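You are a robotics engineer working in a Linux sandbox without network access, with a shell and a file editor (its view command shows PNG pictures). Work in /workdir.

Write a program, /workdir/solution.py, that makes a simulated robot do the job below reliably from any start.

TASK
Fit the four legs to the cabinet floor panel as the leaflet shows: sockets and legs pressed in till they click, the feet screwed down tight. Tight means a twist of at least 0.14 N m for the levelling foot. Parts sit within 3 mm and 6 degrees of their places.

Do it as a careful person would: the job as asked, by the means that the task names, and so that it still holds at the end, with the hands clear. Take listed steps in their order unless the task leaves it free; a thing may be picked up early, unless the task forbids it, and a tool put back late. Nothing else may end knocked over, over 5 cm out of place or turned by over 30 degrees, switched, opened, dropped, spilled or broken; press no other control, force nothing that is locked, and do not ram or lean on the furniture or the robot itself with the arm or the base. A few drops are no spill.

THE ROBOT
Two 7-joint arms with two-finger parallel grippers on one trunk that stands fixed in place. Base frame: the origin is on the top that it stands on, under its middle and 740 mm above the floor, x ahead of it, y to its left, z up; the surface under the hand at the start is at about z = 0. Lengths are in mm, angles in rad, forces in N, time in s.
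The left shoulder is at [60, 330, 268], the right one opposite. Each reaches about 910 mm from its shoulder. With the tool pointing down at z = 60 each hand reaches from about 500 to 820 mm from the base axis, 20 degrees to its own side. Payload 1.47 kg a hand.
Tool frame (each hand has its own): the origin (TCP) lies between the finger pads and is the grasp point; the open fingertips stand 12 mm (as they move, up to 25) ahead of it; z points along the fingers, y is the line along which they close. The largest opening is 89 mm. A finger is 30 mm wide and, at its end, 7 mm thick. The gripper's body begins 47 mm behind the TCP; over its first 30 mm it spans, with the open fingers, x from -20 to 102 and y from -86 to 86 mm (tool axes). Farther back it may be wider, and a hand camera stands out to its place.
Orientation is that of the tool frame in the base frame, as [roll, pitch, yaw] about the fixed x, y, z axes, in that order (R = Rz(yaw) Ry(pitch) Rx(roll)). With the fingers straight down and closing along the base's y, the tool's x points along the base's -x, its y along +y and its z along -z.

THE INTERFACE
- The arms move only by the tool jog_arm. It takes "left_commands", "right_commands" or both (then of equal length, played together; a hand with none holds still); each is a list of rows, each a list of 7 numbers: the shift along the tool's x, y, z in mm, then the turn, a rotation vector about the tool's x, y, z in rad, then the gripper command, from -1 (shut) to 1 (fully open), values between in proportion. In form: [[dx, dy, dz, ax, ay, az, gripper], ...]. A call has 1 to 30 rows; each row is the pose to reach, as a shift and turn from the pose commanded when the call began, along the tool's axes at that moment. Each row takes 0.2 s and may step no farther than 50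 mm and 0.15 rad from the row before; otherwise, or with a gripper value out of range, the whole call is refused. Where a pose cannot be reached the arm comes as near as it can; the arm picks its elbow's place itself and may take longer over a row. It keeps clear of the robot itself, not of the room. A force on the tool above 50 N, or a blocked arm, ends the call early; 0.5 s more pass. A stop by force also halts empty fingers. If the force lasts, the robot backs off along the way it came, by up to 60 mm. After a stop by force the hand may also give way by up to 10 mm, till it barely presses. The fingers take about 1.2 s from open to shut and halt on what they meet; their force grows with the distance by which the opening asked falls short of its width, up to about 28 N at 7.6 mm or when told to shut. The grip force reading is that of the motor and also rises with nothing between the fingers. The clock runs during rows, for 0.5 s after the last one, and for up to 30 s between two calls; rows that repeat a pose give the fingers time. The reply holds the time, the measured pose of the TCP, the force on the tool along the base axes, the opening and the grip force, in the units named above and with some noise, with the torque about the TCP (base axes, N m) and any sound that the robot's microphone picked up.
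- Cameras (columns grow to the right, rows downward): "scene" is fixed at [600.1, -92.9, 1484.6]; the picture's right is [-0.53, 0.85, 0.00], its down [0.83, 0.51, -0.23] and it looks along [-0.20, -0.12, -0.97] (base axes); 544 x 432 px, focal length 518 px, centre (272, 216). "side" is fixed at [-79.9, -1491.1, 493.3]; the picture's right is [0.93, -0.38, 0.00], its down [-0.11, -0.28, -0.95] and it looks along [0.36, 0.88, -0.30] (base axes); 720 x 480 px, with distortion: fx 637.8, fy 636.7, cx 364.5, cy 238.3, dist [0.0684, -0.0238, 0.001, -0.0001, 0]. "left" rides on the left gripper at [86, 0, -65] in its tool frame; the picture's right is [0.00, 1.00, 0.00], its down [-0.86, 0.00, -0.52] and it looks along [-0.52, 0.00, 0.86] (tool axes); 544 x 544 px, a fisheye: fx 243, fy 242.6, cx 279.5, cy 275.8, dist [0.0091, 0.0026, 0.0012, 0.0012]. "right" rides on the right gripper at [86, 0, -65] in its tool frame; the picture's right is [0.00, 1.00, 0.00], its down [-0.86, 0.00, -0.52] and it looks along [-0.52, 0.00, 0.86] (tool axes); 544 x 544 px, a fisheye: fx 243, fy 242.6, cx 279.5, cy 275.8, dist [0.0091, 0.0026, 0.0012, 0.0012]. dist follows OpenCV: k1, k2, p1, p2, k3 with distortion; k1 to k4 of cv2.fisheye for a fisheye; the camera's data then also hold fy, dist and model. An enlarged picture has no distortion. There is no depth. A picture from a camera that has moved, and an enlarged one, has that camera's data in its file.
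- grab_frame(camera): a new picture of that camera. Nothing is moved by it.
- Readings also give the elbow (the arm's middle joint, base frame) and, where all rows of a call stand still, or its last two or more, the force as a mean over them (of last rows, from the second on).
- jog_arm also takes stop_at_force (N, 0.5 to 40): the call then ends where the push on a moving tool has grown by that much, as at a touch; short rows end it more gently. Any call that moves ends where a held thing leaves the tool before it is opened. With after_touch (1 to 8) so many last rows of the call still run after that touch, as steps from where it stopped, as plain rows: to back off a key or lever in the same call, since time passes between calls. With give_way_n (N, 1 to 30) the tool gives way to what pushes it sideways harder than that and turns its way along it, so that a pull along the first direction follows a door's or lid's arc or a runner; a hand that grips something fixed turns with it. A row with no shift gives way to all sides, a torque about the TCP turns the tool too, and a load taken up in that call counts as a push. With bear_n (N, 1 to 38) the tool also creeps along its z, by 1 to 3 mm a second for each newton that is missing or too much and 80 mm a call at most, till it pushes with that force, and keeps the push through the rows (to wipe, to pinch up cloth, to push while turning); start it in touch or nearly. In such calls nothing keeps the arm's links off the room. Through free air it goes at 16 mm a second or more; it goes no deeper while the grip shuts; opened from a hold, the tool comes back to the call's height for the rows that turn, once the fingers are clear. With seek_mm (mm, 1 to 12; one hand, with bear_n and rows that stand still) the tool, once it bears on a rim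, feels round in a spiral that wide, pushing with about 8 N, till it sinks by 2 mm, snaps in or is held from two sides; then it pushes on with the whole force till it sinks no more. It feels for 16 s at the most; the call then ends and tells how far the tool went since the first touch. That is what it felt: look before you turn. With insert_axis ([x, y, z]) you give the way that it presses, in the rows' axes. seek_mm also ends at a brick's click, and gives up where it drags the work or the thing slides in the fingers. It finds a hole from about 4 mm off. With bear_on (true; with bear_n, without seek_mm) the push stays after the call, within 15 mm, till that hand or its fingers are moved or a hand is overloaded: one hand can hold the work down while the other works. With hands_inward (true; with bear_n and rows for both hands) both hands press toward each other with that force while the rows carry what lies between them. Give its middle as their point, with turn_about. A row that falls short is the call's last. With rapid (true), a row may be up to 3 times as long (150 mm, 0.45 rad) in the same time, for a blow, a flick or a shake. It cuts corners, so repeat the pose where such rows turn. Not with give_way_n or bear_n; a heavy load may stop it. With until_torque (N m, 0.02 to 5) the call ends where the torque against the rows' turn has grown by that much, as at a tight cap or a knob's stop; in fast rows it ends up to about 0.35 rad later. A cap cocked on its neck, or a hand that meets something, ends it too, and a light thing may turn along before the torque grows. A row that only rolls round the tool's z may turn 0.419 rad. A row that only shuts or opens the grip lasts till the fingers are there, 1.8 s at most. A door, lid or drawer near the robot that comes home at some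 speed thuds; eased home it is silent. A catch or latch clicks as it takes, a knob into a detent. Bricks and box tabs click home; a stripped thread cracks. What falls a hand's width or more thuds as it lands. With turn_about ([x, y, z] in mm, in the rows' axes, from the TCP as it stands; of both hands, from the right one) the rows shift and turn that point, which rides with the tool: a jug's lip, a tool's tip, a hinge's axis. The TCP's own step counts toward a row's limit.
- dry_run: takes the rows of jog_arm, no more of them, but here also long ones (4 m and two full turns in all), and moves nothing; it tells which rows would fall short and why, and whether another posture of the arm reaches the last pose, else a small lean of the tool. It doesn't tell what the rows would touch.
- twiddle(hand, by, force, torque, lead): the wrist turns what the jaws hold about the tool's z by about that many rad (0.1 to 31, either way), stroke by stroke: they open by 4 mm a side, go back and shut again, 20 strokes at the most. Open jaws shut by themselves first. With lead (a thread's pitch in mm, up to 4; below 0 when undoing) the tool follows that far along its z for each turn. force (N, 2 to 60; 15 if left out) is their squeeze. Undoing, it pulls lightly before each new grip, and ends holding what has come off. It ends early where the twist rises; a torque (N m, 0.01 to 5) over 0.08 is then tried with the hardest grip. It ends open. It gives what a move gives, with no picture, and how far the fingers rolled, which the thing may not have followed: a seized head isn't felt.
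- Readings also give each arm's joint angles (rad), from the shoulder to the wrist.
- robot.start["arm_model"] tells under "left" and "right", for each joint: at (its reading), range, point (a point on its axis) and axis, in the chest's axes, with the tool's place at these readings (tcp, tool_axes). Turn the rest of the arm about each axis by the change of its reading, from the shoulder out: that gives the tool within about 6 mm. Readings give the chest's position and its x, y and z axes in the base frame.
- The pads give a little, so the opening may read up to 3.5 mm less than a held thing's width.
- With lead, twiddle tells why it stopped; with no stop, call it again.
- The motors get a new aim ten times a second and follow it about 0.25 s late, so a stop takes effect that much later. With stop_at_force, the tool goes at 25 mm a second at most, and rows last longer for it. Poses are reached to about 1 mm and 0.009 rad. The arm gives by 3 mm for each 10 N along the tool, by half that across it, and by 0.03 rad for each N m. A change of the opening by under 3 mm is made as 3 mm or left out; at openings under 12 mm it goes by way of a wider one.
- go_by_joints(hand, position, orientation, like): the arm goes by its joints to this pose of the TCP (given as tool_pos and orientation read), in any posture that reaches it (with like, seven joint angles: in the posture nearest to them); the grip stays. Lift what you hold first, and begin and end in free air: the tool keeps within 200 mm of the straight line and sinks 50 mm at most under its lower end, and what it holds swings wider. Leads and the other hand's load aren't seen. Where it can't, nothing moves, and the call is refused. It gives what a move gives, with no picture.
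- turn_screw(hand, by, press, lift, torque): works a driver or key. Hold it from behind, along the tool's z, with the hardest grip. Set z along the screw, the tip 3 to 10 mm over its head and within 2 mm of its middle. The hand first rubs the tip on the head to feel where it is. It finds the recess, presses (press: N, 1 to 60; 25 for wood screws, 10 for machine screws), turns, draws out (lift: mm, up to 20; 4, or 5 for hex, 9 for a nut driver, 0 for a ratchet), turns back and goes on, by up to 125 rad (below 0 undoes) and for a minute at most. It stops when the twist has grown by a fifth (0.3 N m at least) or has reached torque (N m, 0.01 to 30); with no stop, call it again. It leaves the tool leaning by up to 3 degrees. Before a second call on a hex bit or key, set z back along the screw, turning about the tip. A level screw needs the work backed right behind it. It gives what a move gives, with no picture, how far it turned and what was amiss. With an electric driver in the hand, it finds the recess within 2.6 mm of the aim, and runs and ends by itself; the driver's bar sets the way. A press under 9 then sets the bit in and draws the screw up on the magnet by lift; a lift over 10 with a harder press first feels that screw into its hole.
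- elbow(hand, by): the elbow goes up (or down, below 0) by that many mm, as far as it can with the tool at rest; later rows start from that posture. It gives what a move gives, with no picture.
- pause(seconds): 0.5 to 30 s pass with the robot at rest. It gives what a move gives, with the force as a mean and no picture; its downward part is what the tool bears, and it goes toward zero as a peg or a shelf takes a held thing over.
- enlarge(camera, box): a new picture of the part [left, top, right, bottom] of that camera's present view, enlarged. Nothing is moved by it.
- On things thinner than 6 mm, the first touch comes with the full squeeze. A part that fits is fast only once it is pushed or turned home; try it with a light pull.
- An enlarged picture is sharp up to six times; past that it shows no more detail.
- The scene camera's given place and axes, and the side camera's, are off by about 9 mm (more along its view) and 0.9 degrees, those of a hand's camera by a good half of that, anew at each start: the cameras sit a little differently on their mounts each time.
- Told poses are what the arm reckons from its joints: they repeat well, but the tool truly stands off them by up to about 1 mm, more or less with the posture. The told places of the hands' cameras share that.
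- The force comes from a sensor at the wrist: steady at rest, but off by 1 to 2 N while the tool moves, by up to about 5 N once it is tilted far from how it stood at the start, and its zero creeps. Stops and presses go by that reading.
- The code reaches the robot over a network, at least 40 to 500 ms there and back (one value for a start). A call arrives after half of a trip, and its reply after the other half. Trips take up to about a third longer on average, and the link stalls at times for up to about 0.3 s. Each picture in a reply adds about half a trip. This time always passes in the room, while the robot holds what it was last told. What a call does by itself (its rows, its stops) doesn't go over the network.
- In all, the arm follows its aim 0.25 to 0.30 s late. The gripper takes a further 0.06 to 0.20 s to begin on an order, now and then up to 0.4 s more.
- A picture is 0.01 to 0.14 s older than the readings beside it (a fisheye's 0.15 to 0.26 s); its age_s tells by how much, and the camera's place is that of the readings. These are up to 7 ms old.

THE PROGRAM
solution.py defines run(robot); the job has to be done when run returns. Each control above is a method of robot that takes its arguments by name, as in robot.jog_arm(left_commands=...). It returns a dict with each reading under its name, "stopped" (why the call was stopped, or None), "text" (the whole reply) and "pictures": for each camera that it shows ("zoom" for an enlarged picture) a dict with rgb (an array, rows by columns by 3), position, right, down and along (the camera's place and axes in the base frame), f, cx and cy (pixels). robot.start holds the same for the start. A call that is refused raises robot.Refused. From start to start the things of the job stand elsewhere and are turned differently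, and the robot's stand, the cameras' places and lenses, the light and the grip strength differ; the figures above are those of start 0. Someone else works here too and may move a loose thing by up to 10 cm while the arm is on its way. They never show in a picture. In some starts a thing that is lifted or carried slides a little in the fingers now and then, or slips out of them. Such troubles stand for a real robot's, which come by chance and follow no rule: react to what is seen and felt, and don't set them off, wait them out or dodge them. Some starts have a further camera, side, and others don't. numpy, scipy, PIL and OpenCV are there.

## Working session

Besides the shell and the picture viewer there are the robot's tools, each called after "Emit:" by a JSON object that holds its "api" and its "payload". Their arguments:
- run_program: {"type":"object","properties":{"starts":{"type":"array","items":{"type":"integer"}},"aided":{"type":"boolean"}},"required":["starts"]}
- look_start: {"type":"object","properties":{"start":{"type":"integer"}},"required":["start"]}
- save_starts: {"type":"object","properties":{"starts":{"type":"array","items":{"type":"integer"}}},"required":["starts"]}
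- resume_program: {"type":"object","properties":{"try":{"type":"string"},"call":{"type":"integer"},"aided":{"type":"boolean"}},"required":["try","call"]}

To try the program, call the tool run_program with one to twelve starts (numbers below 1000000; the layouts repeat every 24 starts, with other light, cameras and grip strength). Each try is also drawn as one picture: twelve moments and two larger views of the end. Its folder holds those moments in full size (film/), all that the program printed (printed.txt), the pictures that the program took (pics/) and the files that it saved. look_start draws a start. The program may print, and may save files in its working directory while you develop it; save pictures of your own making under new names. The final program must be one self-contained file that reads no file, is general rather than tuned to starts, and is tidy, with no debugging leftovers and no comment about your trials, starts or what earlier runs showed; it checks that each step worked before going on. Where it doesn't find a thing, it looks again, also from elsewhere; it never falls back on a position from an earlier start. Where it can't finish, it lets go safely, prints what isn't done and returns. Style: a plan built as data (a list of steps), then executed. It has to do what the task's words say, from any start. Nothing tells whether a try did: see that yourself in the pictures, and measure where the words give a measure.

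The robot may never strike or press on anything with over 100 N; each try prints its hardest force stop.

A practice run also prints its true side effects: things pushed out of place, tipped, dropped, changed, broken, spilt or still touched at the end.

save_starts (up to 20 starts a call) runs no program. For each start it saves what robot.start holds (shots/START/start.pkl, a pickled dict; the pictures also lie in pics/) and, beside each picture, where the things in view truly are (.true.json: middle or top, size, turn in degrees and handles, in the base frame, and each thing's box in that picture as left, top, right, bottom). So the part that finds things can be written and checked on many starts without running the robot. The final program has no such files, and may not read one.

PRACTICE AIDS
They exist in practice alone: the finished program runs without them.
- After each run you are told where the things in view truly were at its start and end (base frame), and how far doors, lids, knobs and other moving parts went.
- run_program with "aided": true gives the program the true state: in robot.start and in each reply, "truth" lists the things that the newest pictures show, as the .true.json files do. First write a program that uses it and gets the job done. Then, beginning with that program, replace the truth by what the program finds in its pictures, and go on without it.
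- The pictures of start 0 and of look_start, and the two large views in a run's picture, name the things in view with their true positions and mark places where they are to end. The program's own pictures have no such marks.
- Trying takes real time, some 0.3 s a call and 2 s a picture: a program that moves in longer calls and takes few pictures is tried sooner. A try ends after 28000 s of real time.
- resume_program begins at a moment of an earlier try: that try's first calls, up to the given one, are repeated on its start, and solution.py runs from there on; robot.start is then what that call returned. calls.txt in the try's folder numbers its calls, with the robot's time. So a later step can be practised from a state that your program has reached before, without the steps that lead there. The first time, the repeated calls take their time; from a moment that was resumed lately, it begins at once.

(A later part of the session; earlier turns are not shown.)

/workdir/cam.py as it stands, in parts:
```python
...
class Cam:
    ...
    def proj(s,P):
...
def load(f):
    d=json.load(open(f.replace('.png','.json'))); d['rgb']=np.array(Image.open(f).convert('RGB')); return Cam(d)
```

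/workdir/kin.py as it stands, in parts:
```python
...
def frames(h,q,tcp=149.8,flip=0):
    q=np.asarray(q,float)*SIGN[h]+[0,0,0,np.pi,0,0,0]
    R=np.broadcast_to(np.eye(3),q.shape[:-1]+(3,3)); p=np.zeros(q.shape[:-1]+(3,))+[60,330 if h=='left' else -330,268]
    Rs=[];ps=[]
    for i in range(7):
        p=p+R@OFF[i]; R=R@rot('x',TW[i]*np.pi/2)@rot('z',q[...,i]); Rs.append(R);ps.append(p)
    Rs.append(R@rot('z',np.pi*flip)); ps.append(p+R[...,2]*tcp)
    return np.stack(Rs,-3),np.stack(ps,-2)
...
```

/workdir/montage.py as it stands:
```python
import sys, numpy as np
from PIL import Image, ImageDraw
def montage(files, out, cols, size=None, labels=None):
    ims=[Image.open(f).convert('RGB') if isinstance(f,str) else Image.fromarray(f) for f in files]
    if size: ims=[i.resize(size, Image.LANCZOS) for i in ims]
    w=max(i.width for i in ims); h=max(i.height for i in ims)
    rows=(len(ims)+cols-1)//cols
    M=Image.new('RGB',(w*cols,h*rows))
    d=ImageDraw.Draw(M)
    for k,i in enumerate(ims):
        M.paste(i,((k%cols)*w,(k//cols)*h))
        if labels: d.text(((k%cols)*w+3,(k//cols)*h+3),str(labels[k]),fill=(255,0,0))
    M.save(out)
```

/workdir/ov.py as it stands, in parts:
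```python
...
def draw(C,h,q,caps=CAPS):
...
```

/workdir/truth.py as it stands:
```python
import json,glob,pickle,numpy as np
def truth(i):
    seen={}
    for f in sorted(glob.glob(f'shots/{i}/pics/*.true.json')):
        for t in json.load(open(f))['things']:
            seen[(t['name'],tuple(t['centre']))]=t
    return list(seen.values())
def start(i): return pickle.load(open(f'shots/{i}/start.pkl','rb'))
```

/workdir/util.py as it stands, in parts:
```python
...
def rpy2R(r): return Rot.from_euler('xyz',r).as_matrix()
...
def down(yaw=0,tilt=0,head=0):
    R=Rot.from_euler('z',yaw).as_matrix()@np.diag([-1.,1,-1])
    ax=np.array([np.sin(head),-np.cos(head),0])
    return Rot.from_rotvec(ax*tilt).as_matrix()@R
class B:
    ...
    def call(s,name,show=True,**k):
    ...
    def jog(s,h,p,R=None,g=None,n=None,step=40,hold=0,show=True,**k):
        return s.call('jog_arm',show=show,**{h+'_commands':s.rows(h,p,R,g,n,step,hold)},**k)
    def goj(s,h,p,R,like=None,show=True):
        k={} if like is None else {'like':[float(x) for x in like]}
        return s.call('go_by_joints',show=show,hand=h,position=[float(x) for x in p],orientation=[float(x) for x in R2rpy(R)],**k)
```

View /workdir/m3.png

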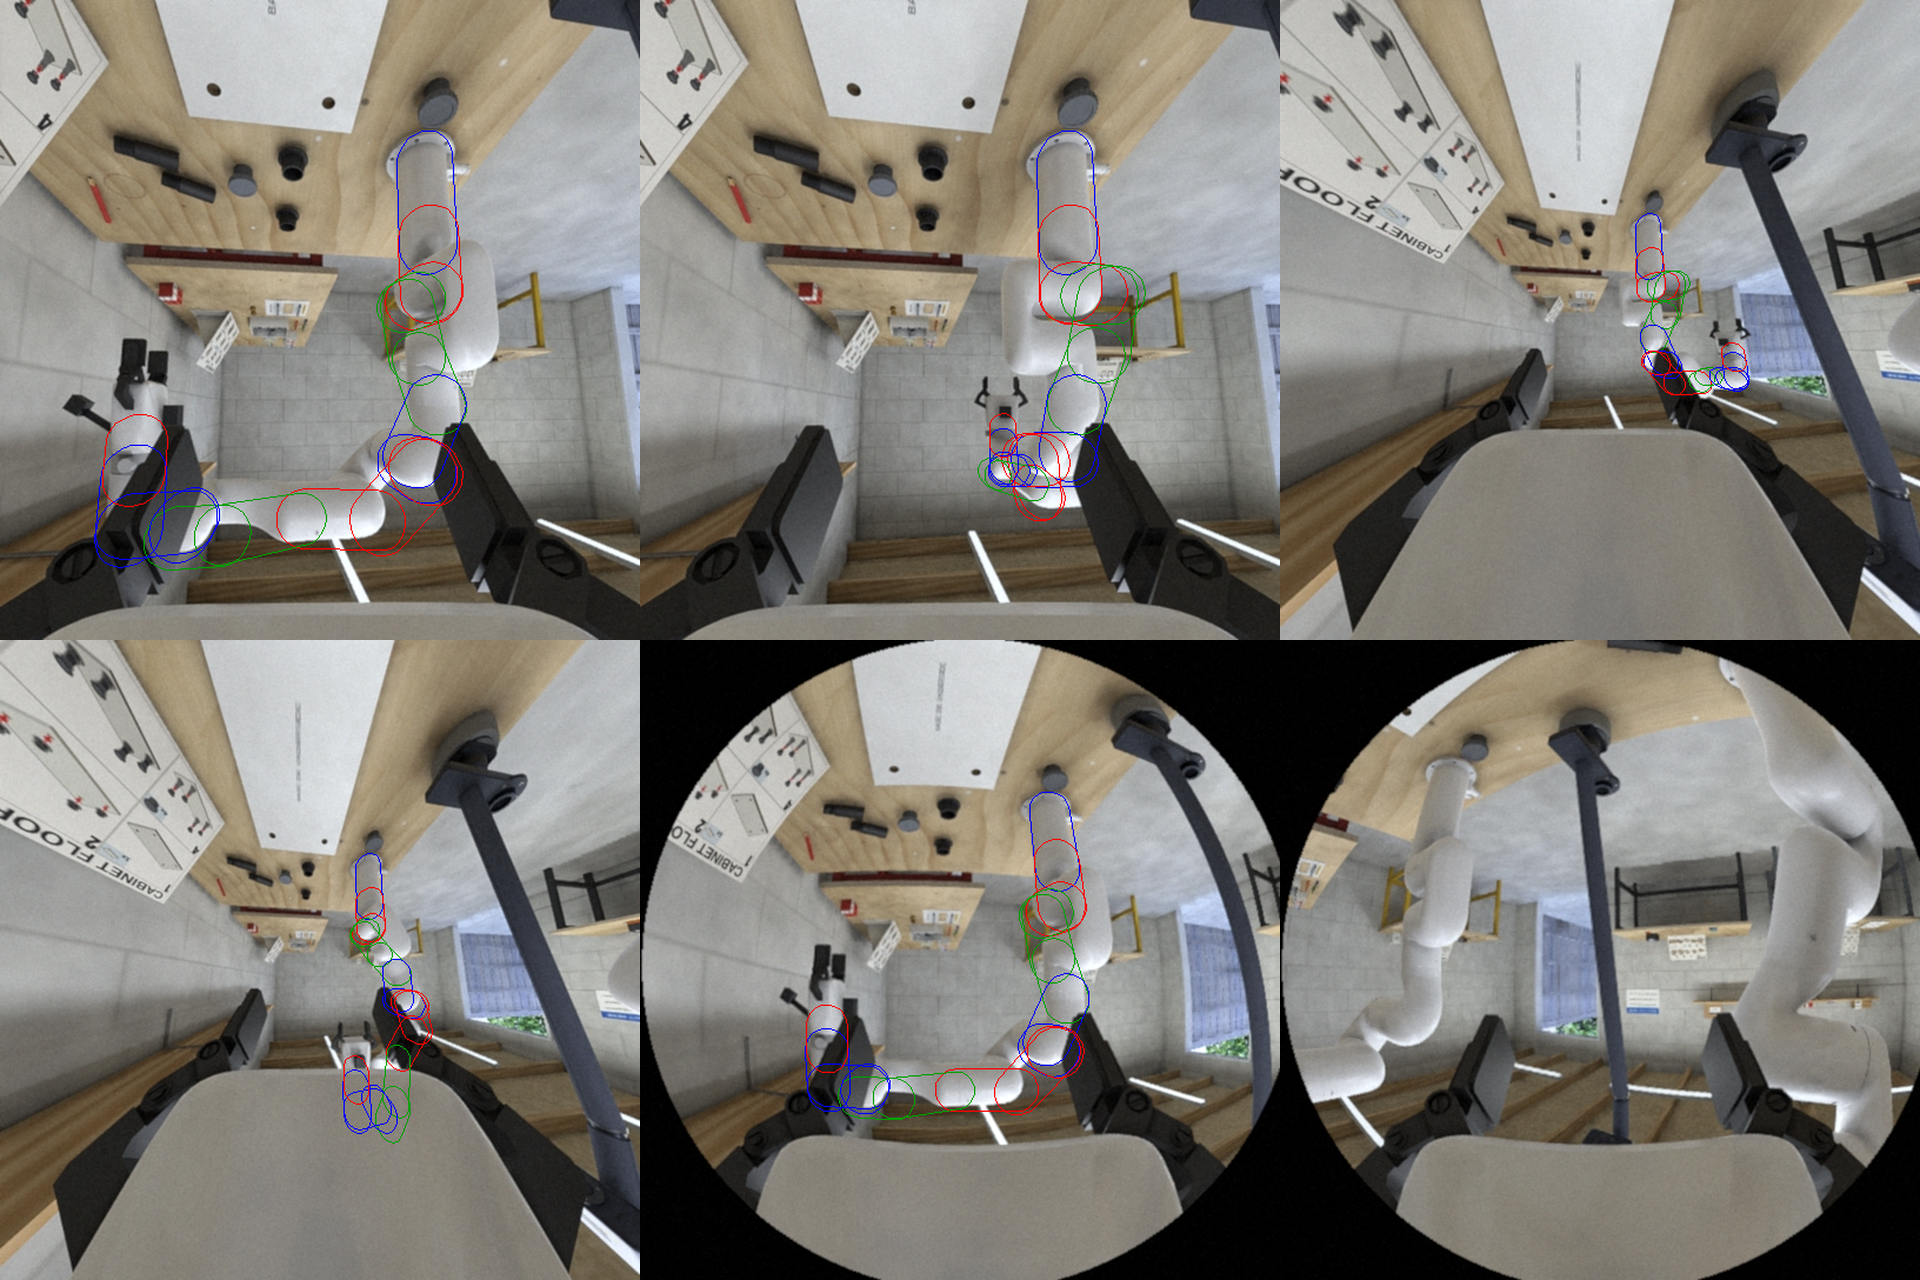

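```bash
cd /workdir; cat util.py kin.py > solution.py; cat >> solution.py <<'E'
import json
def goq(b,h,q):
    R,p=frames(h,q); t=b.last['t']
    r=b.goj(h,p[7],R[7],like=q,show=False)
def run(robot):
    b=B(robot);Q=[]
    goq(b,'left',np.array([-0.6,0.0,0,1.6,0,1.5,-2.5]))
    for q in ([-0.2,0.35,0,1.6,0,1.1,1.57],[-0.2,0.35,0,1.6,0,1.1,0.0],[-1.7,0.35,0,1.6,0,1.1,0.0],[-1.7,0.5,0,2.3,0,0.5,0.0],[-2.9,0.35,0,1.6,0,1.1,0.0],[-1.7,0.5,0,1.2,1.57,1.5,0.0],[-0.2,0.6,0,1.2,1.57,1.5,0.0]):
        goq(b,'right',np.array(q)); Q.append(b.last['right_joint angles'])
        R,p=frames('right',q)
        b.call('grab_frame',camera='side',show=False)
        b.call('grab_frame',camera='scene',show=False)
    json.dump(Q,open('Q.json','w'))
E
python3 - <<'E'
from truth import *
for i in range(40):
    c=start(i)['pictures']['side'];print(i,c['position'],c['along'].round(2),c['f'],end=' | ')
E
```

```text
0 [  -79.9 -1491.1   493.3] [ 0.36  0.88 -0.3 ] 637.8 | 1 [-402.1 1145.4  483. ] [ 0.62 -0.69 -0.37] 637.8 | 2 [ -48.2 1351.5  349. ] [ 0.17 -0.94 -0.28] 584.1 | 3 [122.6 685.9 518.6] [ 0.26 -0.84 -0.48] 535.4 | 4 [ 569.5 -772.6  499.1] [-0.29  0.86 -0.42] 602.7 | 5 [  39.1 -783.   541.7] [ 0.4   0.77 -0.5 ] 515.6 | 6 [ 554.7 1088.3  544.4] [-0.42 -0.76 -0.49] 583.8 | 7 [ 285.3 1279.2  348.7] [ 0.02 -0.96 -0.28] 614.1 | 8 [ 261.9 -786.3  485. ] [ 0.06  0.91 -0.42] 572.1 | 9 [  629.  -1138.2   340.4] [-0.42  0.86 -0.28] 596.5 | 10 [-734.8 1183.1  652.3] [ 0.67 -0.63 -0.38] 637.8 | 11 [ -811.2 -1951.3   623.4] [ 0.46  0.86 -0.21] 637.8 | 12 [  869.6 -1104.8   390.4] [-0.46  0.83 -0.31] 610.9 | 13 [ 525.3 1290.7  368.7] [-0.   -0.96 -0.29] 637.8 | 14 [  49.4 -879.7  466.1] [ 0.36  0.82 -0.44] 528.7 | 15 [  409.4 -1198.1   523.4] [ 0.03  0.9  -0.43] 548.0 | 16 [ -136.6 -1119.    433.4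] [ 0.54  0.73 -0.42] 637.8 | 17 [ 160.4 1139.3  384.8] [ 0.16 -0.94 -0.31] 577.2 | 18 [ 111.2 -925.   497.9] [ 0.31  0.85 -0.42] 618.3 | 19 [ 524.8 1459.1  510.7] [-0.19 -0.93 -0.31] 637.8 | 20 [ 373.5 1175.5  529.2] [ 0.12 -0.89 -0.44] 637.8 | 21 [ -299.7 -1084.1   412.2] [ 0.63  0.7  -0.33] 637.8 | 22 [1181.1  508.7  487.6] [-0.73 -0.52 -0.43] 618.3 | 23 [  -75.  -1283.2   333.4] [ 0.34  0.92 -0.21] 531.3 | 24 [  161.3 -1161.1   532.2] [ 0.18  0.86 -0.48] 529.0 | 25 [-183.1  653.3 1495.9] [ 0.27 -0.18 -0.95] 637.8 | 26 [  39.8 1651.3  649.3] [ 0.07 -0.91 -0.4 ] 637.8 | 27 [   75.4 -1172.6   445.5] [ 0.32  0.86 -0.4 ] 556.2 | 28 [-563.6 2169.   730.2] [ 0.4  -0.88 -0.27] 637.8 | 29 [ -17.9 1025.3  382.7] [ 0.48 -0.82 -0.32] 606.2 | 30 [ 657.4 1473.6  449.1] [-0.41 -0.87 -0.26] 637.8 | 31 [ 627.6 1237.1  362.4] [-0.42 -0.87 -0.26] 637.8 | 32 [-737.9 1723.1  660.8] [ 0.56 -0.78 -0.29] 637.8 | 33 [  163.9 -1170.6   526. ] [ 0.09  0.87 -0.49] 534.9 | 34 [ 158.4 -693.5  538.3] [ 0.25  0.86 -0.45] 582.1 | 35 [-429.  1169.6  421. ] [ 0.51 -0.83 -0.22] 637.8 | 36 [  943.1 -1038.6   427.6] [-0.53  0.77 -0.36] 607.8 | 37 [ 901.2 1520.8  554.4] [-0.32 -0.89 -0.32] 637.8 | 38 [  79.  -885.1  474.9] [ 0.33  0.83 -0.45] 520.4 | 39 [  612.4 -1179.3   507.9] [-0.1   0.9  -0.43] 599.3 | 
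```

Emit:
{"api": "run_program", "payload": {"starts": [11], "aided": true}}

```text
start 11: the program ran to its end; ended at 29 s after 22 calls; force stops 1, the hardest at 154 N; side effects: none; picture: runs/011_start11/film.png
truly, at the start (base frame, mm): cabinet floor panel middle [366.0, 71.0, 9.0], turned -89.0 degrees; corner socket middle [232.0, 361.0, 22.0], turned -58.0 degrees; threaded leg middle [166.0, 33.0, 16.0], turned -106.0 degrees; levelling foot middle [277.0, 470.0, 20.0], turned 22.0 degrees; corner socket middle [190.0, -336.0, 22.0], turned 157.0 degrees; threaded leg middle [286.0, -245.0, 16.0], turned -13.0 degrees; levelling foot middle [576.0, -283.0, 20.0], turned -174.0 degrees; corner socket middle [519.0, 377.0, 22.0], turned -105.0 degrees; threaded leg middle [345.0, 377.0, 16.0], turned -179.0 degrees; levelling foot middle [30.0, 186.0, 20.0], turned 113.0 degrees; corner socket middle [345.0, -459.0, 22.0], turned 30.0 degrees; threaded leg middle [490.0, -227.0, 16.0], turned -86.0 degrees; levelling foot middle [310.0, -324.0, 20.0], turned -177.0 degrees; leaflet middle [667.0, 5.0, 133.0], turned -99.0 degrees
truly, at the end (base frame, mm): cabinet floor panel middle [366.0, 71.0, 9.0], turned -89.0 degrees; corner socket middle [232.0, 361.0, 22.0], turned -58.0 degrees; threaded leg middle [166.0, 33.0, 16.0], turned -106.0 degrees; levelling foot middle [277.0, 470.0, 20.0], turned 22.0 degrees; corner socket middle [190.0, -336.0, 22.0], turned 157.0 degrees; threaded leg middle [286.0, -245.0, 16.0], turned -13.0 degrees; levelling foot middle [576.0, -283.0, 20.0], turned -174.0 degrees; corner socket middle [519.0, 377.0, 22.0], turned -105.0 degrees; threaded leg middle [345.0, 377.0, 16.0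], turned -179.0 degrees; levelling foot middle [30.0, 186.0, 20.0], turned 113.0 degrees; corner socket middle [345.0, -459.0, 22.0], turned 30.0 degrees; threaded leg middle [490.0, -227.0, 16.0], turned -86.0 degrees; levelling foot middle [310.0, -324.0, 20.0], turned -177.0 degrees; leaflet middle [667.0, 5.0, 133.0], turned -99.0 degrees
```

```bash
cd /workdir; ls runs/011*/ runs/011*/pics | grep -v json; cat > ov2.py <<'E'
from ov import *
import glob,json
Q=json.load(open(glob.glob('runs/011*/Q.json')[0] if glob.glob('runs/011*/Q.json') else 'Q.json'))
CAPS=[(-1,(0,0,-260),(0,0,-90),50),
(0,(0,0,-110),(0,0,0),52),(0,(0,0,0),(0,45,0),52),
(1,(0,0,85),(0,-115,85),52),(1,(0,-120,85),(0,-120,0),50),(1,(0,-120,0),(0,-210,0),47),
(2,(0,0,-90),(52,0,0),47),(2,(52,0,0),(52,-30,0),45),
(3,(0,0,70),(77,-60,70),44),(3,(77,-70,70),(77,-70,0),42),(3,(77,-70,0),(77,-170,0),41),
(4,(0,0,-170),(0,70,-70),34),(4,(0,70,-70),(0,70,0),38),
(5,(0,0,-30),(0,0,10),42),(5,(0,0,10),(76,-20,0),42),(5,(76,-30,0),(76,70,0),42),
(6,(0,0,-30),(0,0,20),40)]
ims=[]
for cam in('side','scene'):
  for f,q in zip(sorted(glob.glob(f'runs/011*/pics/*{cam}.png'))[1:],Q):
    C=load(f);R,p=frames('right',q)
    uv=C.proj(np.vstack([p,[[60,-330,0]]]));c=(uv.max(0)+uv.min(0))/2;w=max((uv.max(0)-uv.min(0)).max()/2+35,60);k=250/w
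    M=np.array([[k,0,250-k*c[0]],[0,k,250-k*c[1]]]);C.rgb=cv2.warpAffine(C.rgb,M,(500,500),flags=cv2.INTER_CUBIC);C.f=C.f*k;C.c=C.c*k+M[:,2]
    im=draw(C,'right',q,CAPS)
    for P in(p[7],[60,-330,0]): cv2.circle(im,tuple(C.proj(P).astype(int)),3,(255,0,255),-1)
    ims.append(im)
montage([ims[i] for i in (0,2,3,4,5,6,7,9,12,13)],'m3.png',4)
E
python3 ov2.py
```

```text
runs/011_start11/:
calls.txt
film
film.png
pics
printed.txt
solution.py

runs/011_start11/pics:
000_left.png
000_right.png
000_scene.png
000_side.png
004_side.png
005_scene.png
007_side.png
008_scene.png
010_side.png
011_scene.png
013_side.png
014_scene.png
016_side.png
017_scene.png
019_side.png
020_scene.png
022_side.png
023_scene.png
```

View /workdir/m3.png

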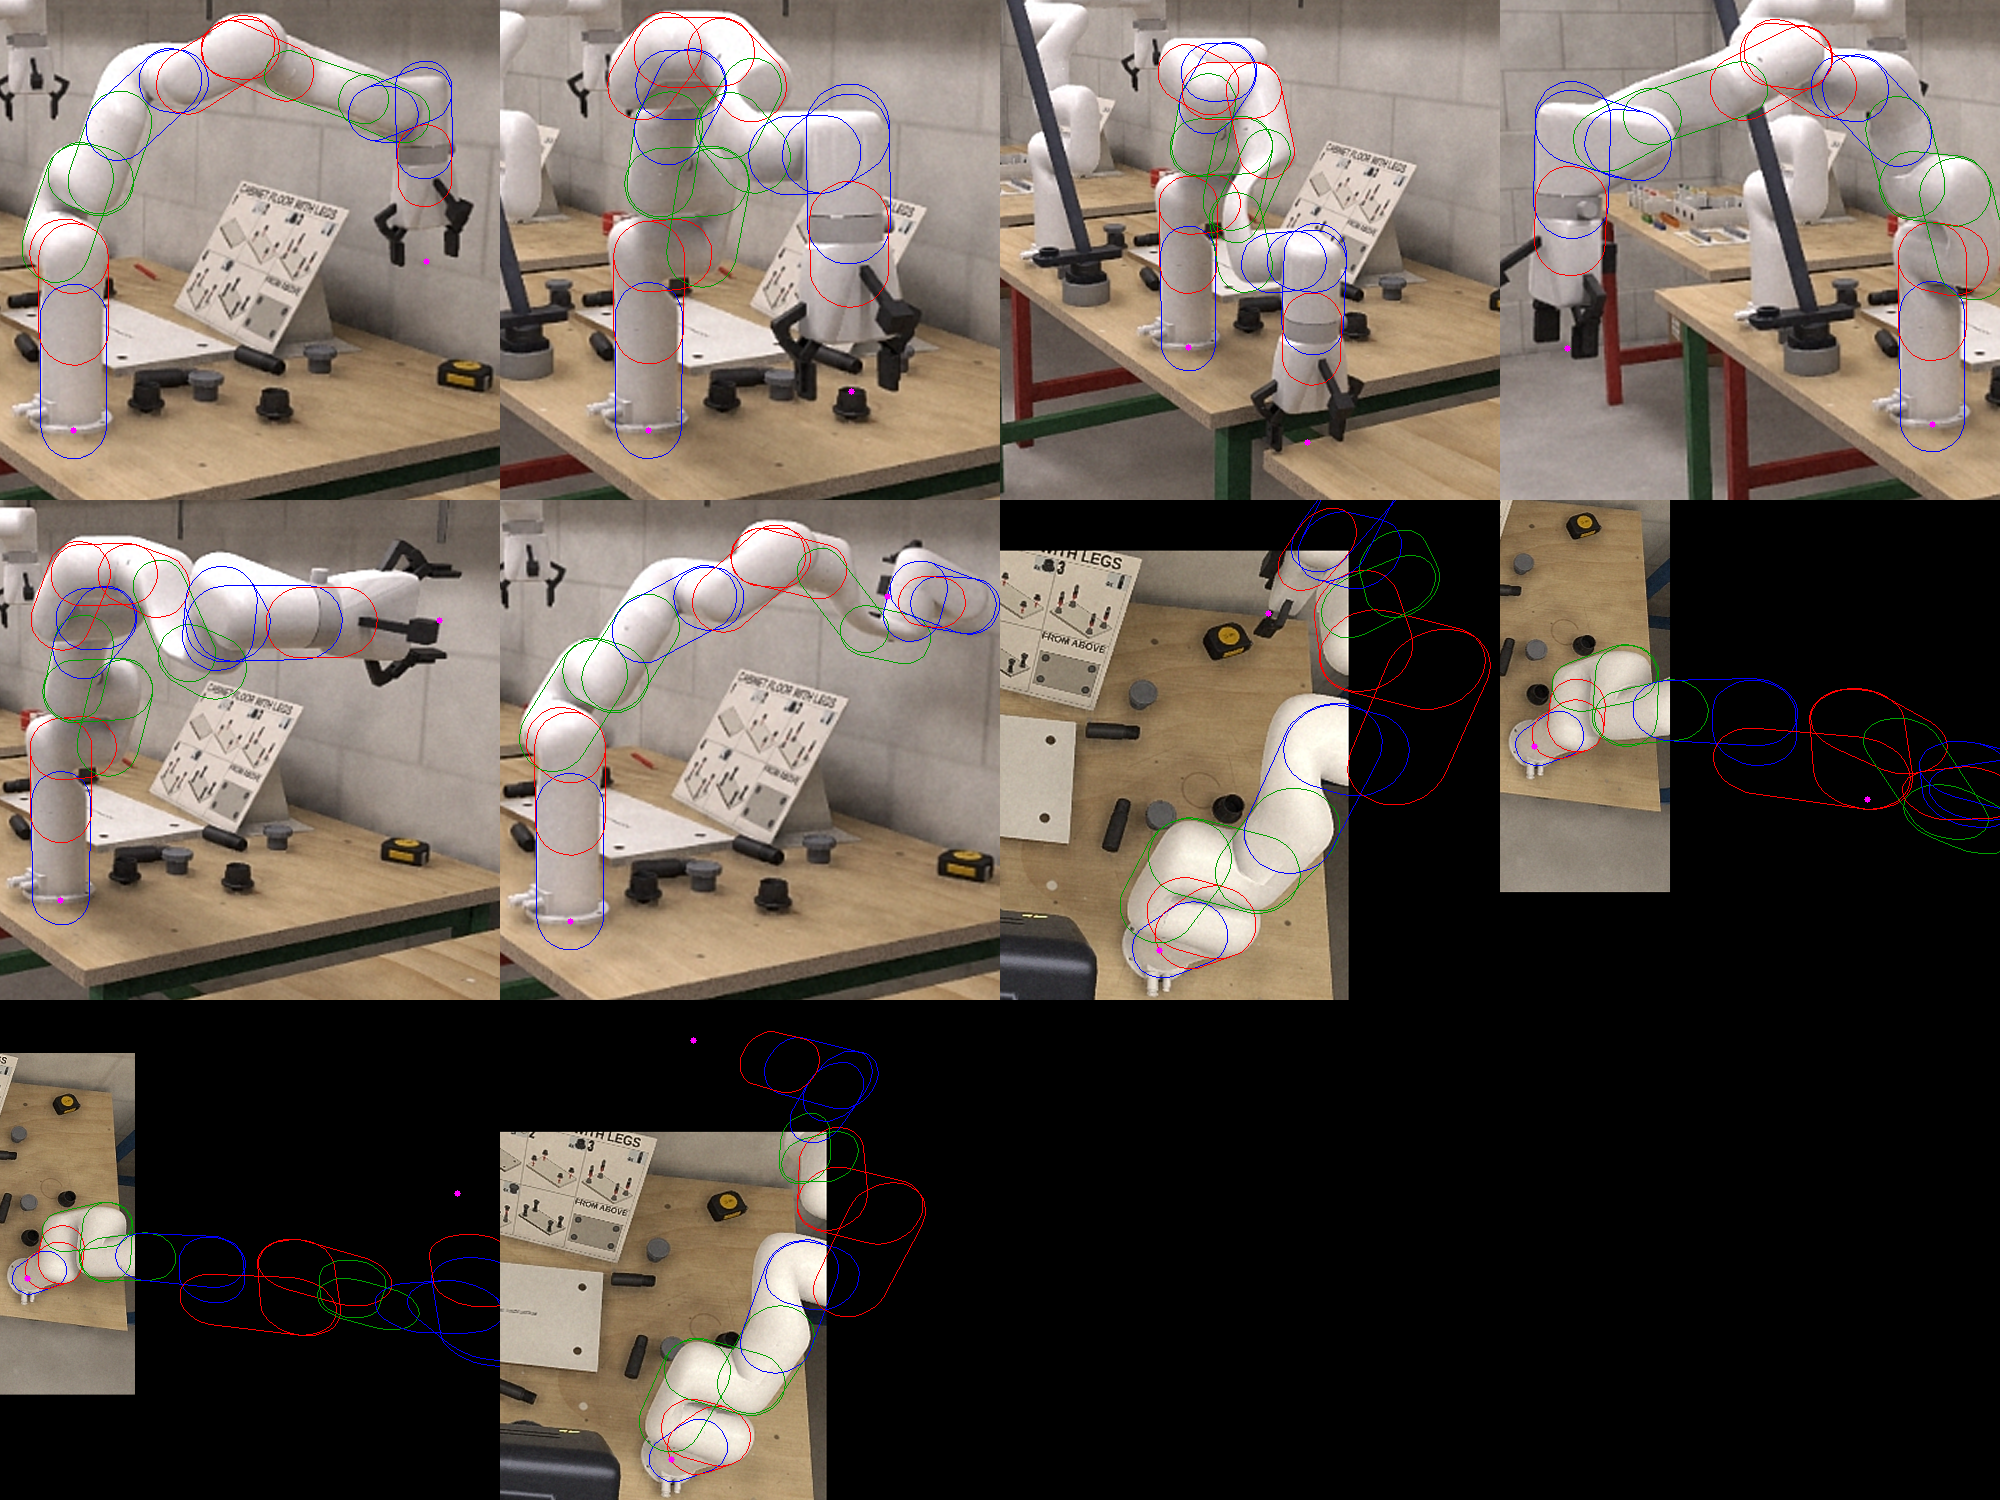

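```bash
cd /workdir; cat runs/011*/calls.txt | grep go_; cat Q.json; python3 - <<'E'
from kin import *; import json
from truth import *
np.set_printoptions(precision=0,suppress=True,linewidth=150)
for q in json.load(open('Q.json')): print(frames('right',q)[1][[3,5,6,7]].ravel())
print(frames('left',[-0.6,0.0,0,1.6,0,1.5,-2.5])[1][[3,5,6,7]].ravel())
from montage import montage
from cam import *
ims=[]
for i in (0,1,3,5,12,13,15,16,20,22,24,39):
    C=Cam(start(i)['pictures']['scene'])
    Y,X=np.meshgrid(np.arange(1200,-1200,-5.),np.arange(1300,-500,-5.))
    uv=C.proj(np.stack([X,Y,0*X],-1)).astype(np.float32)
    im=cv2.remap(C.rgb,uv[...,0],uv[...,1],cv2.INTER_LINEAR)
    im[20::40,::4]=(0,255,255);im[::4,::40]=(0,255,255); cv2.circle(im,(240,260),3,(255,0,0),-1)
    ims.append(im)
montage(ims,'m3.png',4,labels=(0,1,3,5,12,13,15,16,20,22,24,39))
E
```

```text
1 3.0 s go_by_joints
2 8.5 s go_by_joints
5 11.6 s go_by_joints
8 14.7 s go_by_joints
11 16.7 s go_by_joints
14 20.1 s go_by_joints
17 24.1 s go_by_joints
20 28.0 s go_by_jointscat: Q.json: No such file or directory
Traceback (most recent call last):
  File "<stdin>", line 4, in <module>
FileNotFoundError: [Errno 2] No such file or directory: 'Q.json'
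```

View /workdir/m3.png

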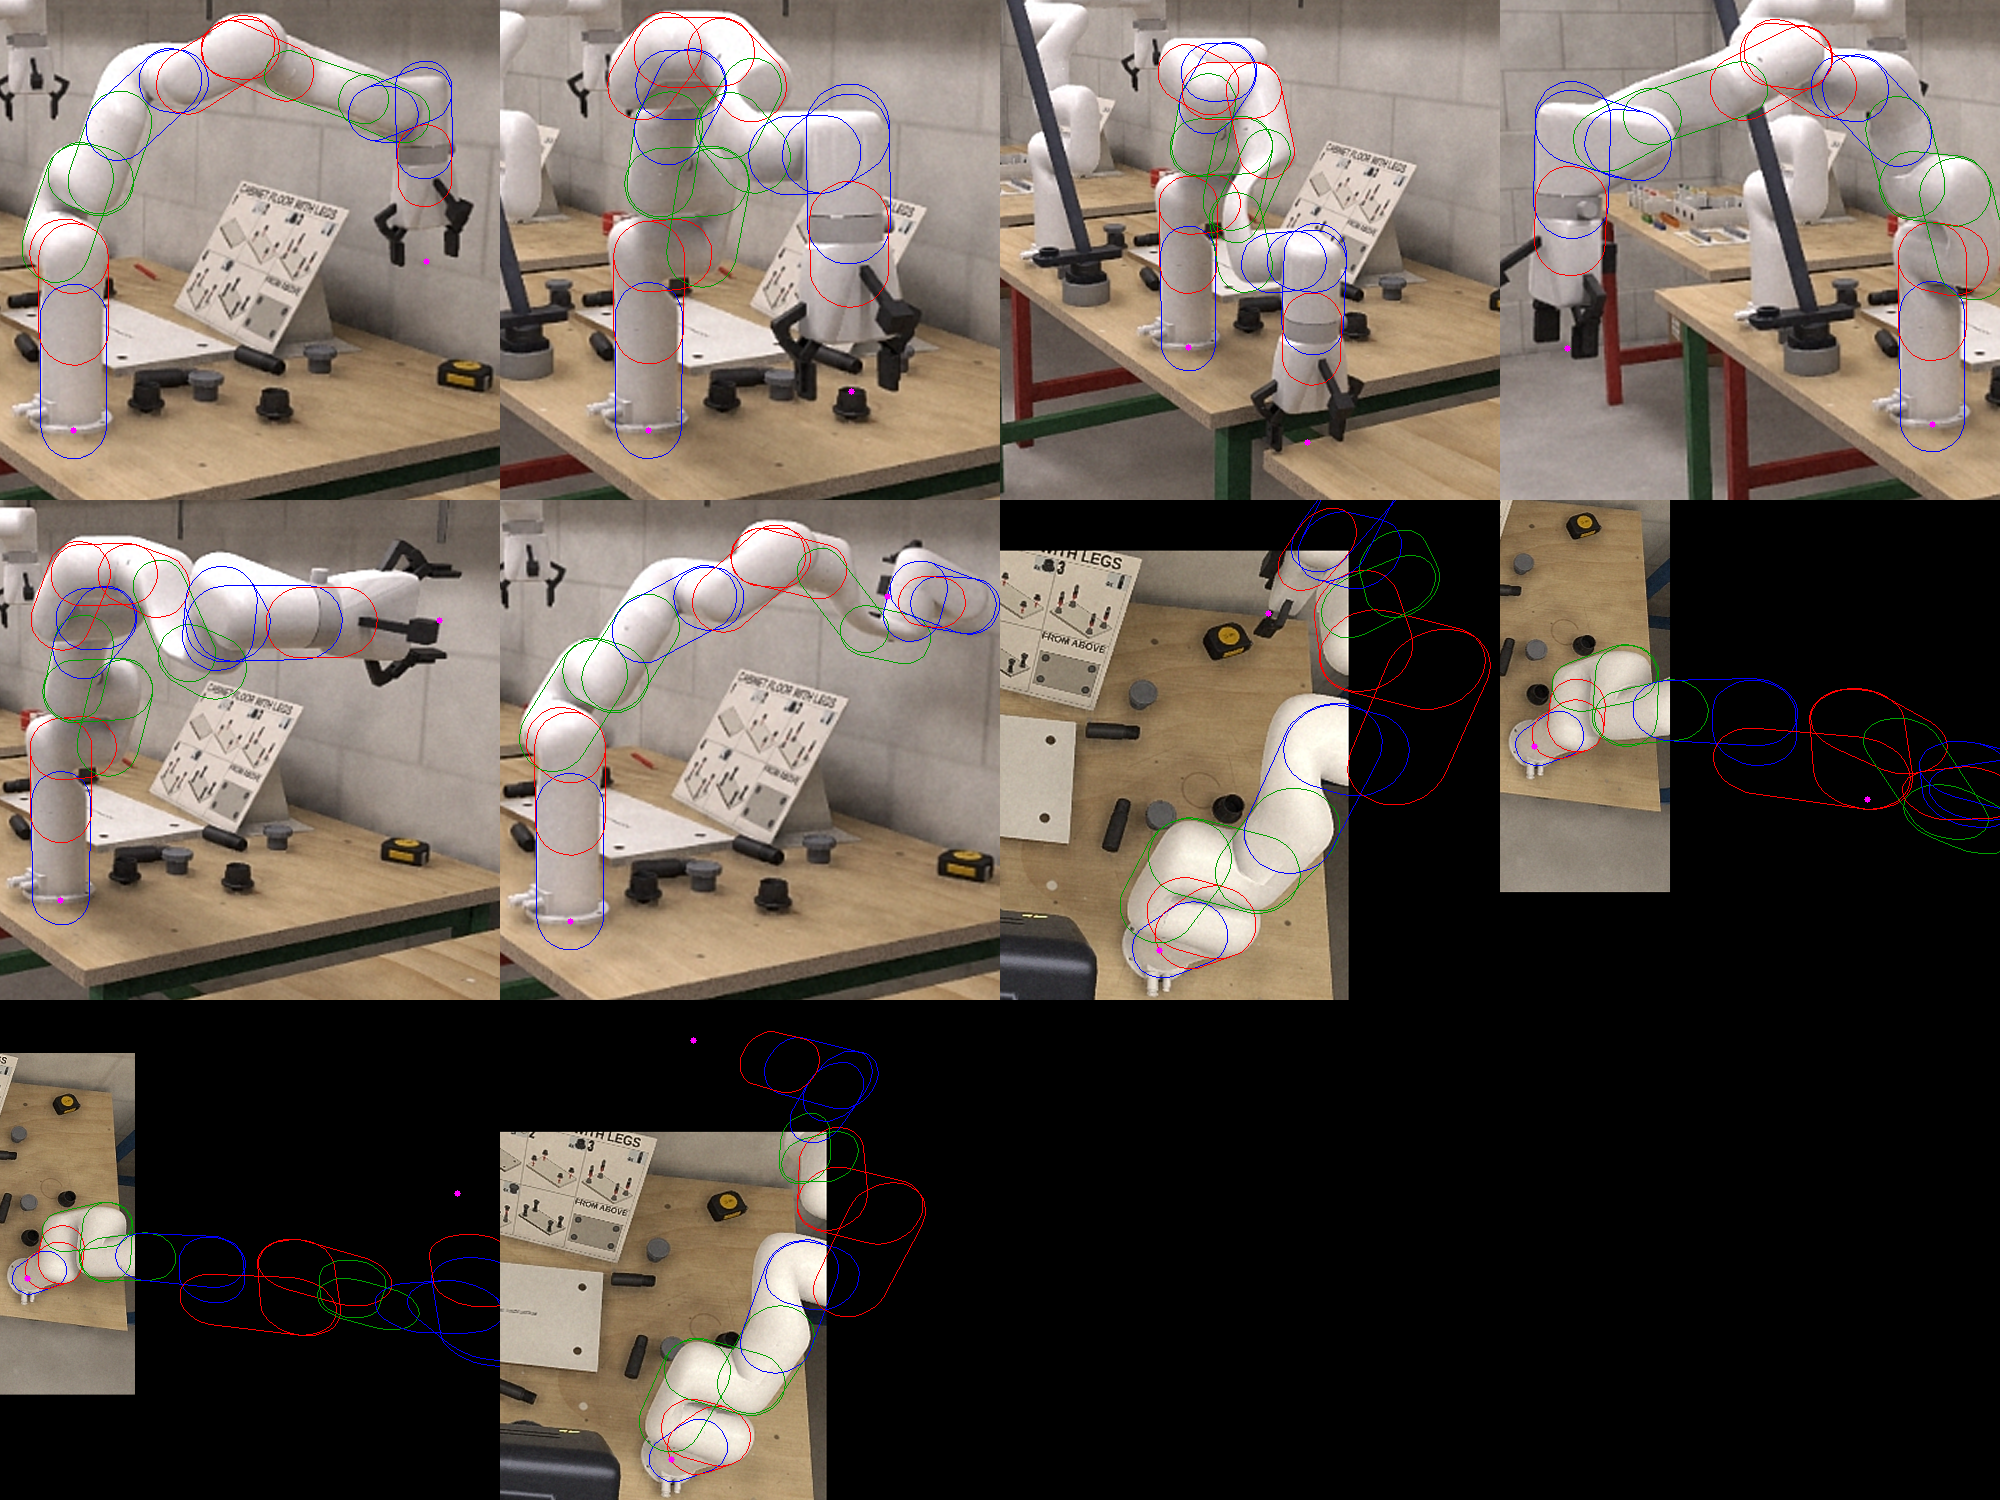

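```bash
cd /workdir; find . -name Q.json; python3 - <<'E'
from kin import *; import json,glob
from truth import *
np.set_printoptions(precision=2,suppress=True,linewidth=150)
for q in json.load(open(glob.glob('runs/011*/Q.json')[0]))[-2:]: print(q,frames('right',q)[1][[6,7]].ravel())
from montage import montage
from cam import *
ims=[]
for i in (0,1,3,5,12,13,15,16,20,22,24,39):
    C=Cam(start(i)['pictures']['scene'])
    Y,X=np.meshgrid(np.arange(1200,-1200,-5.),np.arange(1300,-500,-5.))
    uv=C.proj(np.stack([X,Y,0*X],-1)).astype(np.float32)
    im=cv2.remap(C.rgb,uv[...,0],uv[...,1],cv2.INTER_LINEAR)
    im[20::40,::4]=(0,255,255);im[::4,::40]=(0,255,255); cv2.circle(im,(240,260),3,(255,0,0),-1)
    ims.append(im)
montage(ims,'m4.png',4,labels=(0,1,3,5,12,13,15,16,20,22,24,39))
E
```

```text
./runs/011_start11/Q.json
[-1.707, 0.501, 0.007, 1.197, 1.564, 1.497, 0.003] [  69.29 -955.02  522.37  216.02 -985.13  520.47]
[-0.188, 0.595, -0.023, 1.208, 1.583, 1.504, -0.005] [ 704.89 -369.24  458.85  745.54 -225.08  456.4 ]
```

View /workdir/m4.png

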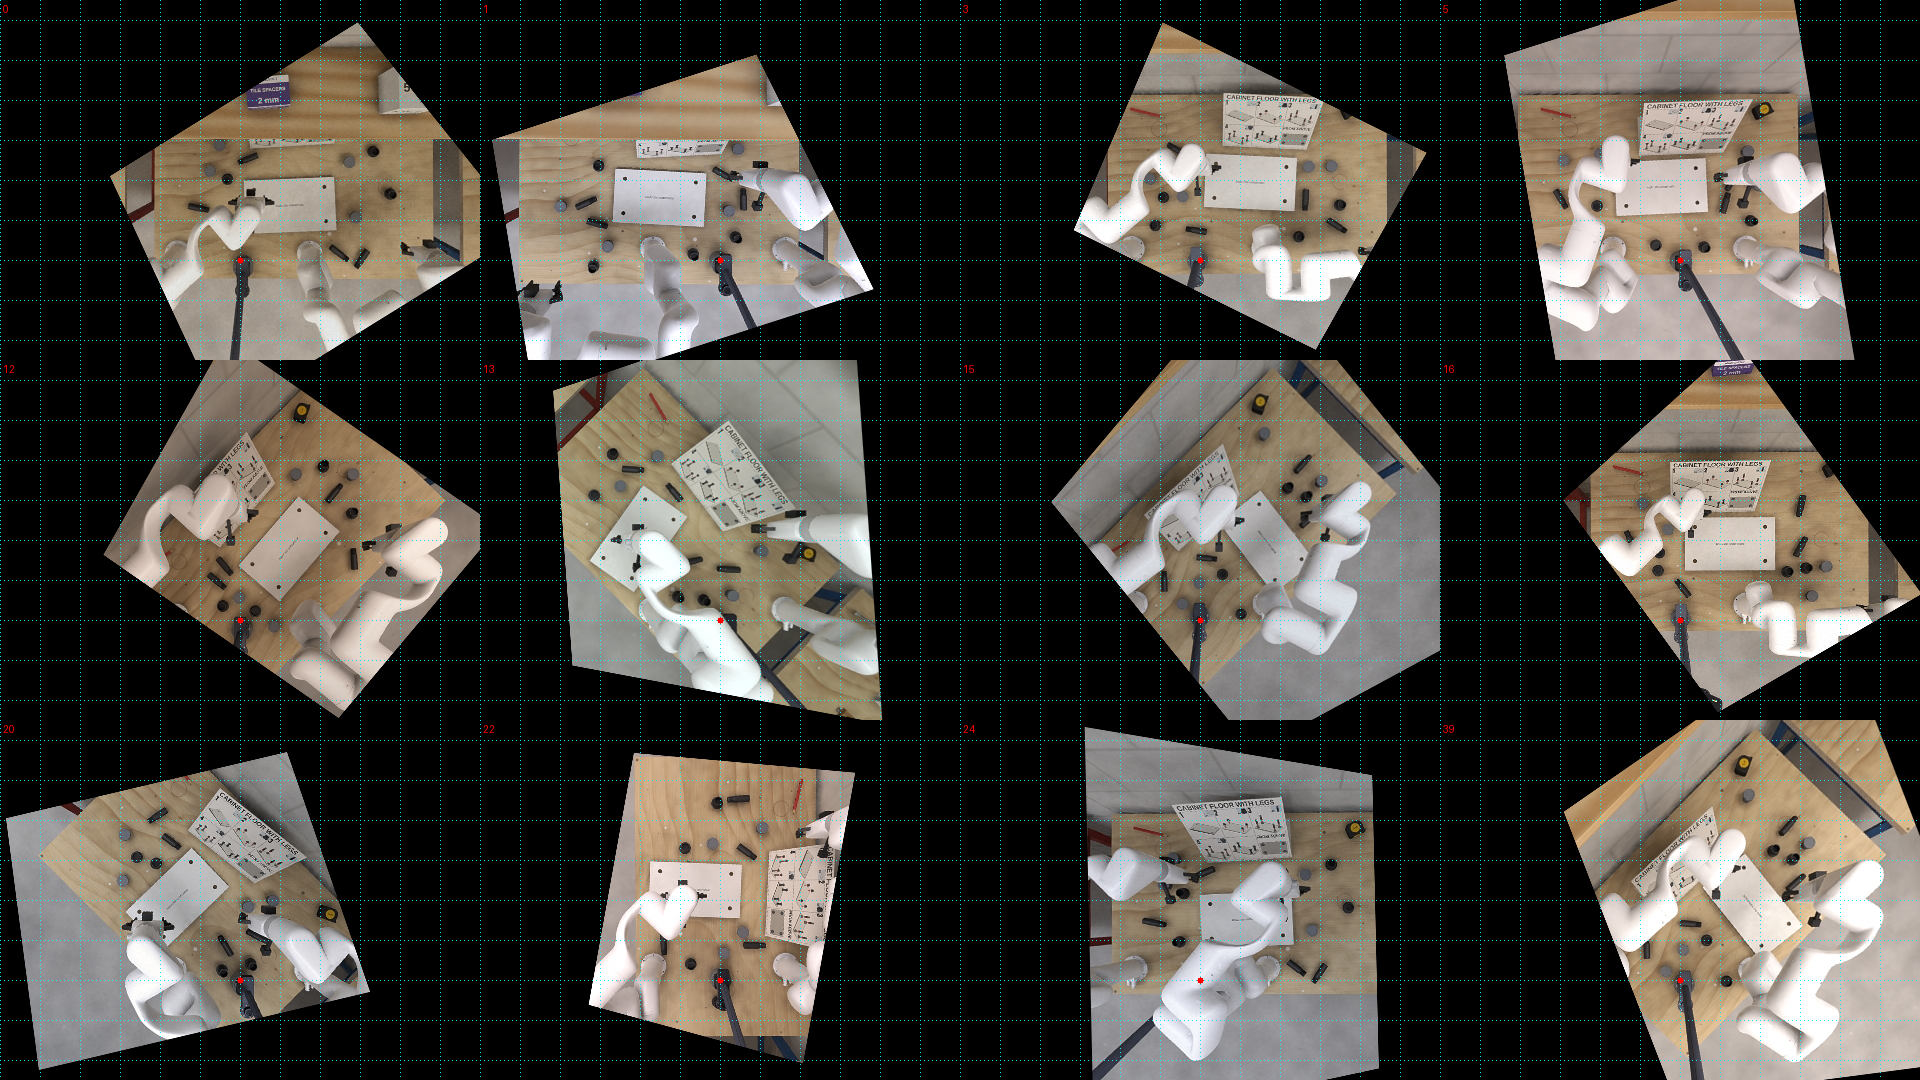

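```bash
cd /workdir; cat util.py > solution.py; cat >> solution.py <<'E'
import json
def run(robot):
    b=B(robot);L=[]
    def shot(h,tag,box=None):
        r=b.call('enlarge',camera=h,box=box,show=False) if box else b.call('grab_frame',camera=h,show=False)
        L.append(dict(tag=tag,h=h,**{k:v for k,v in b.last.items() if 'tool_pos' in k or 'orient' in k or 'width' in k or 'angles' in k}))
    J=lambda *a,**k:b.jog(*a,show=False,hold=1,**k)
    J('right',[250,-560,300])
    for p,yaw,t in(([380,100,250],0,0),([330,80,230],-1.2,0),([330,60,160],-2.2,0),([380,180,120],-1.5,0),([300,200,110],0,0),([400,100,250],0,0.4)):
        J('left',p,down(yaw,t,np.pi)); shot('left','cal')
    J('left',[250,560,300],down(0))
    for p,yaw,t in(([380,0,250],0,0),([330,20,230],1.2,0),([330,40,160],2.2,0),([380,-80,120],1.5,0),([300,-100,110],0,0),([400,0,250],0,0.4)):
        J('right',p,down(yaw,t,np.pi)); shot('right','cal')
    J('right',[380,-250,300],down(0))
    J('right',[380,-150,330],down(-np.pi/2,1.4,np.pi/2))
    J('left',[380,200,280],down(0))
    box=[170,190,390,410]
    shot('right','side'); shot('right','side',box)
    J('left',[380,200,280],down(-np.pi/2))
    for g in(1,0.4,-0.25,-1):
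        J('left',[380,200,280],g=g,n=8); shot('right','front',box)
    for P,z,R in(([302,351],44,down(0)),([401,411],38,down(0)),([516,453],25,down(np.radians(-27)))):
        J('left',[*P,150],R,g=0.9);J('left',[*P,z],R);J('left',[*P,z],g=-1);J('left',[*P,200])
        J('left',[380,150,280],down(0));shot('right','part',[225,200,335,310])
        J('left',[380,150,280],down(-np.pi/2));shot('right','part',[225,200,335,310])
        J('left',[*P,200],R);J('left',[*P,z],R);J('left',[*P,z],g=0.9);J('left',[*P,150])
    json.dump(L,open('L.json','w'))
E
```

```text
(no output)
```

Emit:
{"api": "run_program", "payload": {"starts": [18], "aided": true}}

```text
start 18: the program ran to its end; ended at 155 s after 76 calls; force stops 0; side effects: none; picture: runs/012_start18/film.png
truly, at the start (base frame, mm): cabinet floor panel middle [340.0, 50.0, 9.0], turned -90.0 degrees; corner socket middle [302.0, 351.0, 22.0], turned 99.0 degrees; threaded leg middle [516.0, 453.0, 16.0], turned -27.0 degrees; levelling foot middle [92.0, 200.0, 20.0], turned -161.0 degrees; corner socket middle [350.0, -424.0, 22.0], turned -75.0 degrees; threaded leg middle [138.0, -171.0, 16.0], turned -119.0 degrees; levelling foot middle [301.0, -248.0, 20.0], turned -150.0 degrees; corner socket middle [305.0, 536.0, 22.0], turned 45.0 degrees; threaded leg middle [566.0, 366.0, 16.0], turned -18.0 degrees; levelling foot middle [401.0, 411.0, 20.0], turned 71.0 degrees; corner socket middle [571.0, -277.0, 22.0], turned 175.0 degrees; threaded leg middle [518.0, -155.0, 16.0], turned 73.0 degrees; levelling foot middle [525.0, -388.0, 20.0], turned 160.0 degrees; leaflet middle [688.0, 21.0, 133.0], turned -82.0 degrees
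truly, at the end (base frame, mm): cabinet floor panel middle [340.0, 50.0, 9.0], turned -90.0 degrees; corner socket middle [301.0, 351.0, 22.0], turned 100.0 degrees; threaded leg middle [507.0, 435.0, 16.0], turned -117.0 degrees; levelling foot middle [92.0, 200.0, 20.0], turned -161.0 degrees; corner socket middle [350.0, -424.0, 22.0], turned -75.0 degrees; threaded leg middle [138.0, -171.0, 16.0], turned -119.0 degrees; levelling foot middle [301.0, -248.0, 20.0], turned -150.0 degrees; corner socket middle [305.0, 536.0, 22.0], turned 45.0 degrees; threaded leg middle [566.0, 366.0, 16.0], turned -18.0 degrees; levelling foot middle [400.0, 410.0, 20.0], turned 71.0 degrees; corner socket middle [571.0, -277.0, 22.0], turned 175.0 degrees; threaded leg middle [518.0, -155.0, 16.0], turned 73.0 degrees; levelling foot middle [525.0, -388.0, 20.0], turned 160.0 degrees; carpenter pencil middle [737.0, 549.0, 4.0], turned -104.0 degrees; leaflet middle [688.0, 21.0, 133.0], turned -82.0 degrees
```

```bash
cd /workdir; cat > meas.py <<'E'
from cam import *; from util import *; from montage import montage
import glob,json
d=glob.glob('runs/012*')[0]
L=json.load(open(d+'/L.json'));F=[f for f in sorted(glob.glob(d+'/pics/*.png')) if '/000_' not in f]
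def ortho(l,f,axis,lim,s):
    C=load(f);p=np.array(l['left_tool_pos']);R=rpy2R(l['left_orientation'])
    U,V=np.meshgrid(np.arange(lim[0],lim[1],1/s),np.arange(lim[2],lim[3],1/s))
    uv=C.proj(p+U[...,None]*R[:,axis]+V[...,None]*R[:,2]).astype(np.float32)
    im=cv2.remap(C.rgb,uv[...,0],uv[...,1],cv2.INTER_CUBIC)
    im=(255*(im/255.)**0.6).astype(np.uint8)
    for u in range(int(np.ceil(lim[0]/20)*20),lim[1],20): im[::4,int((u-lim[0])*s)]=(255,0,0) if u else (0,255,0)
    for v in range(int(np.ceil(lim[2]/20)*20),lim[3],20): im[int((v-lim[2])*s),::4]=(255,0,0) if v else (0,255,0)
    return im
if __name__=='__main__':
    ims=[ortho(L[13],F[13],0,(-110,110,-190,40),2.2)]+[ortho(L[i],F[i],1,(-110,110,-190,40),2.2) for i in range(14,18)]
    ims+=[ortho(L[i],F[i],i%2,(-60,60,-60,65),4) for i in range(18,24)]
    montage(ims,'m3.png',4)
E
python3 meas.py
```

```text
(no output)
```

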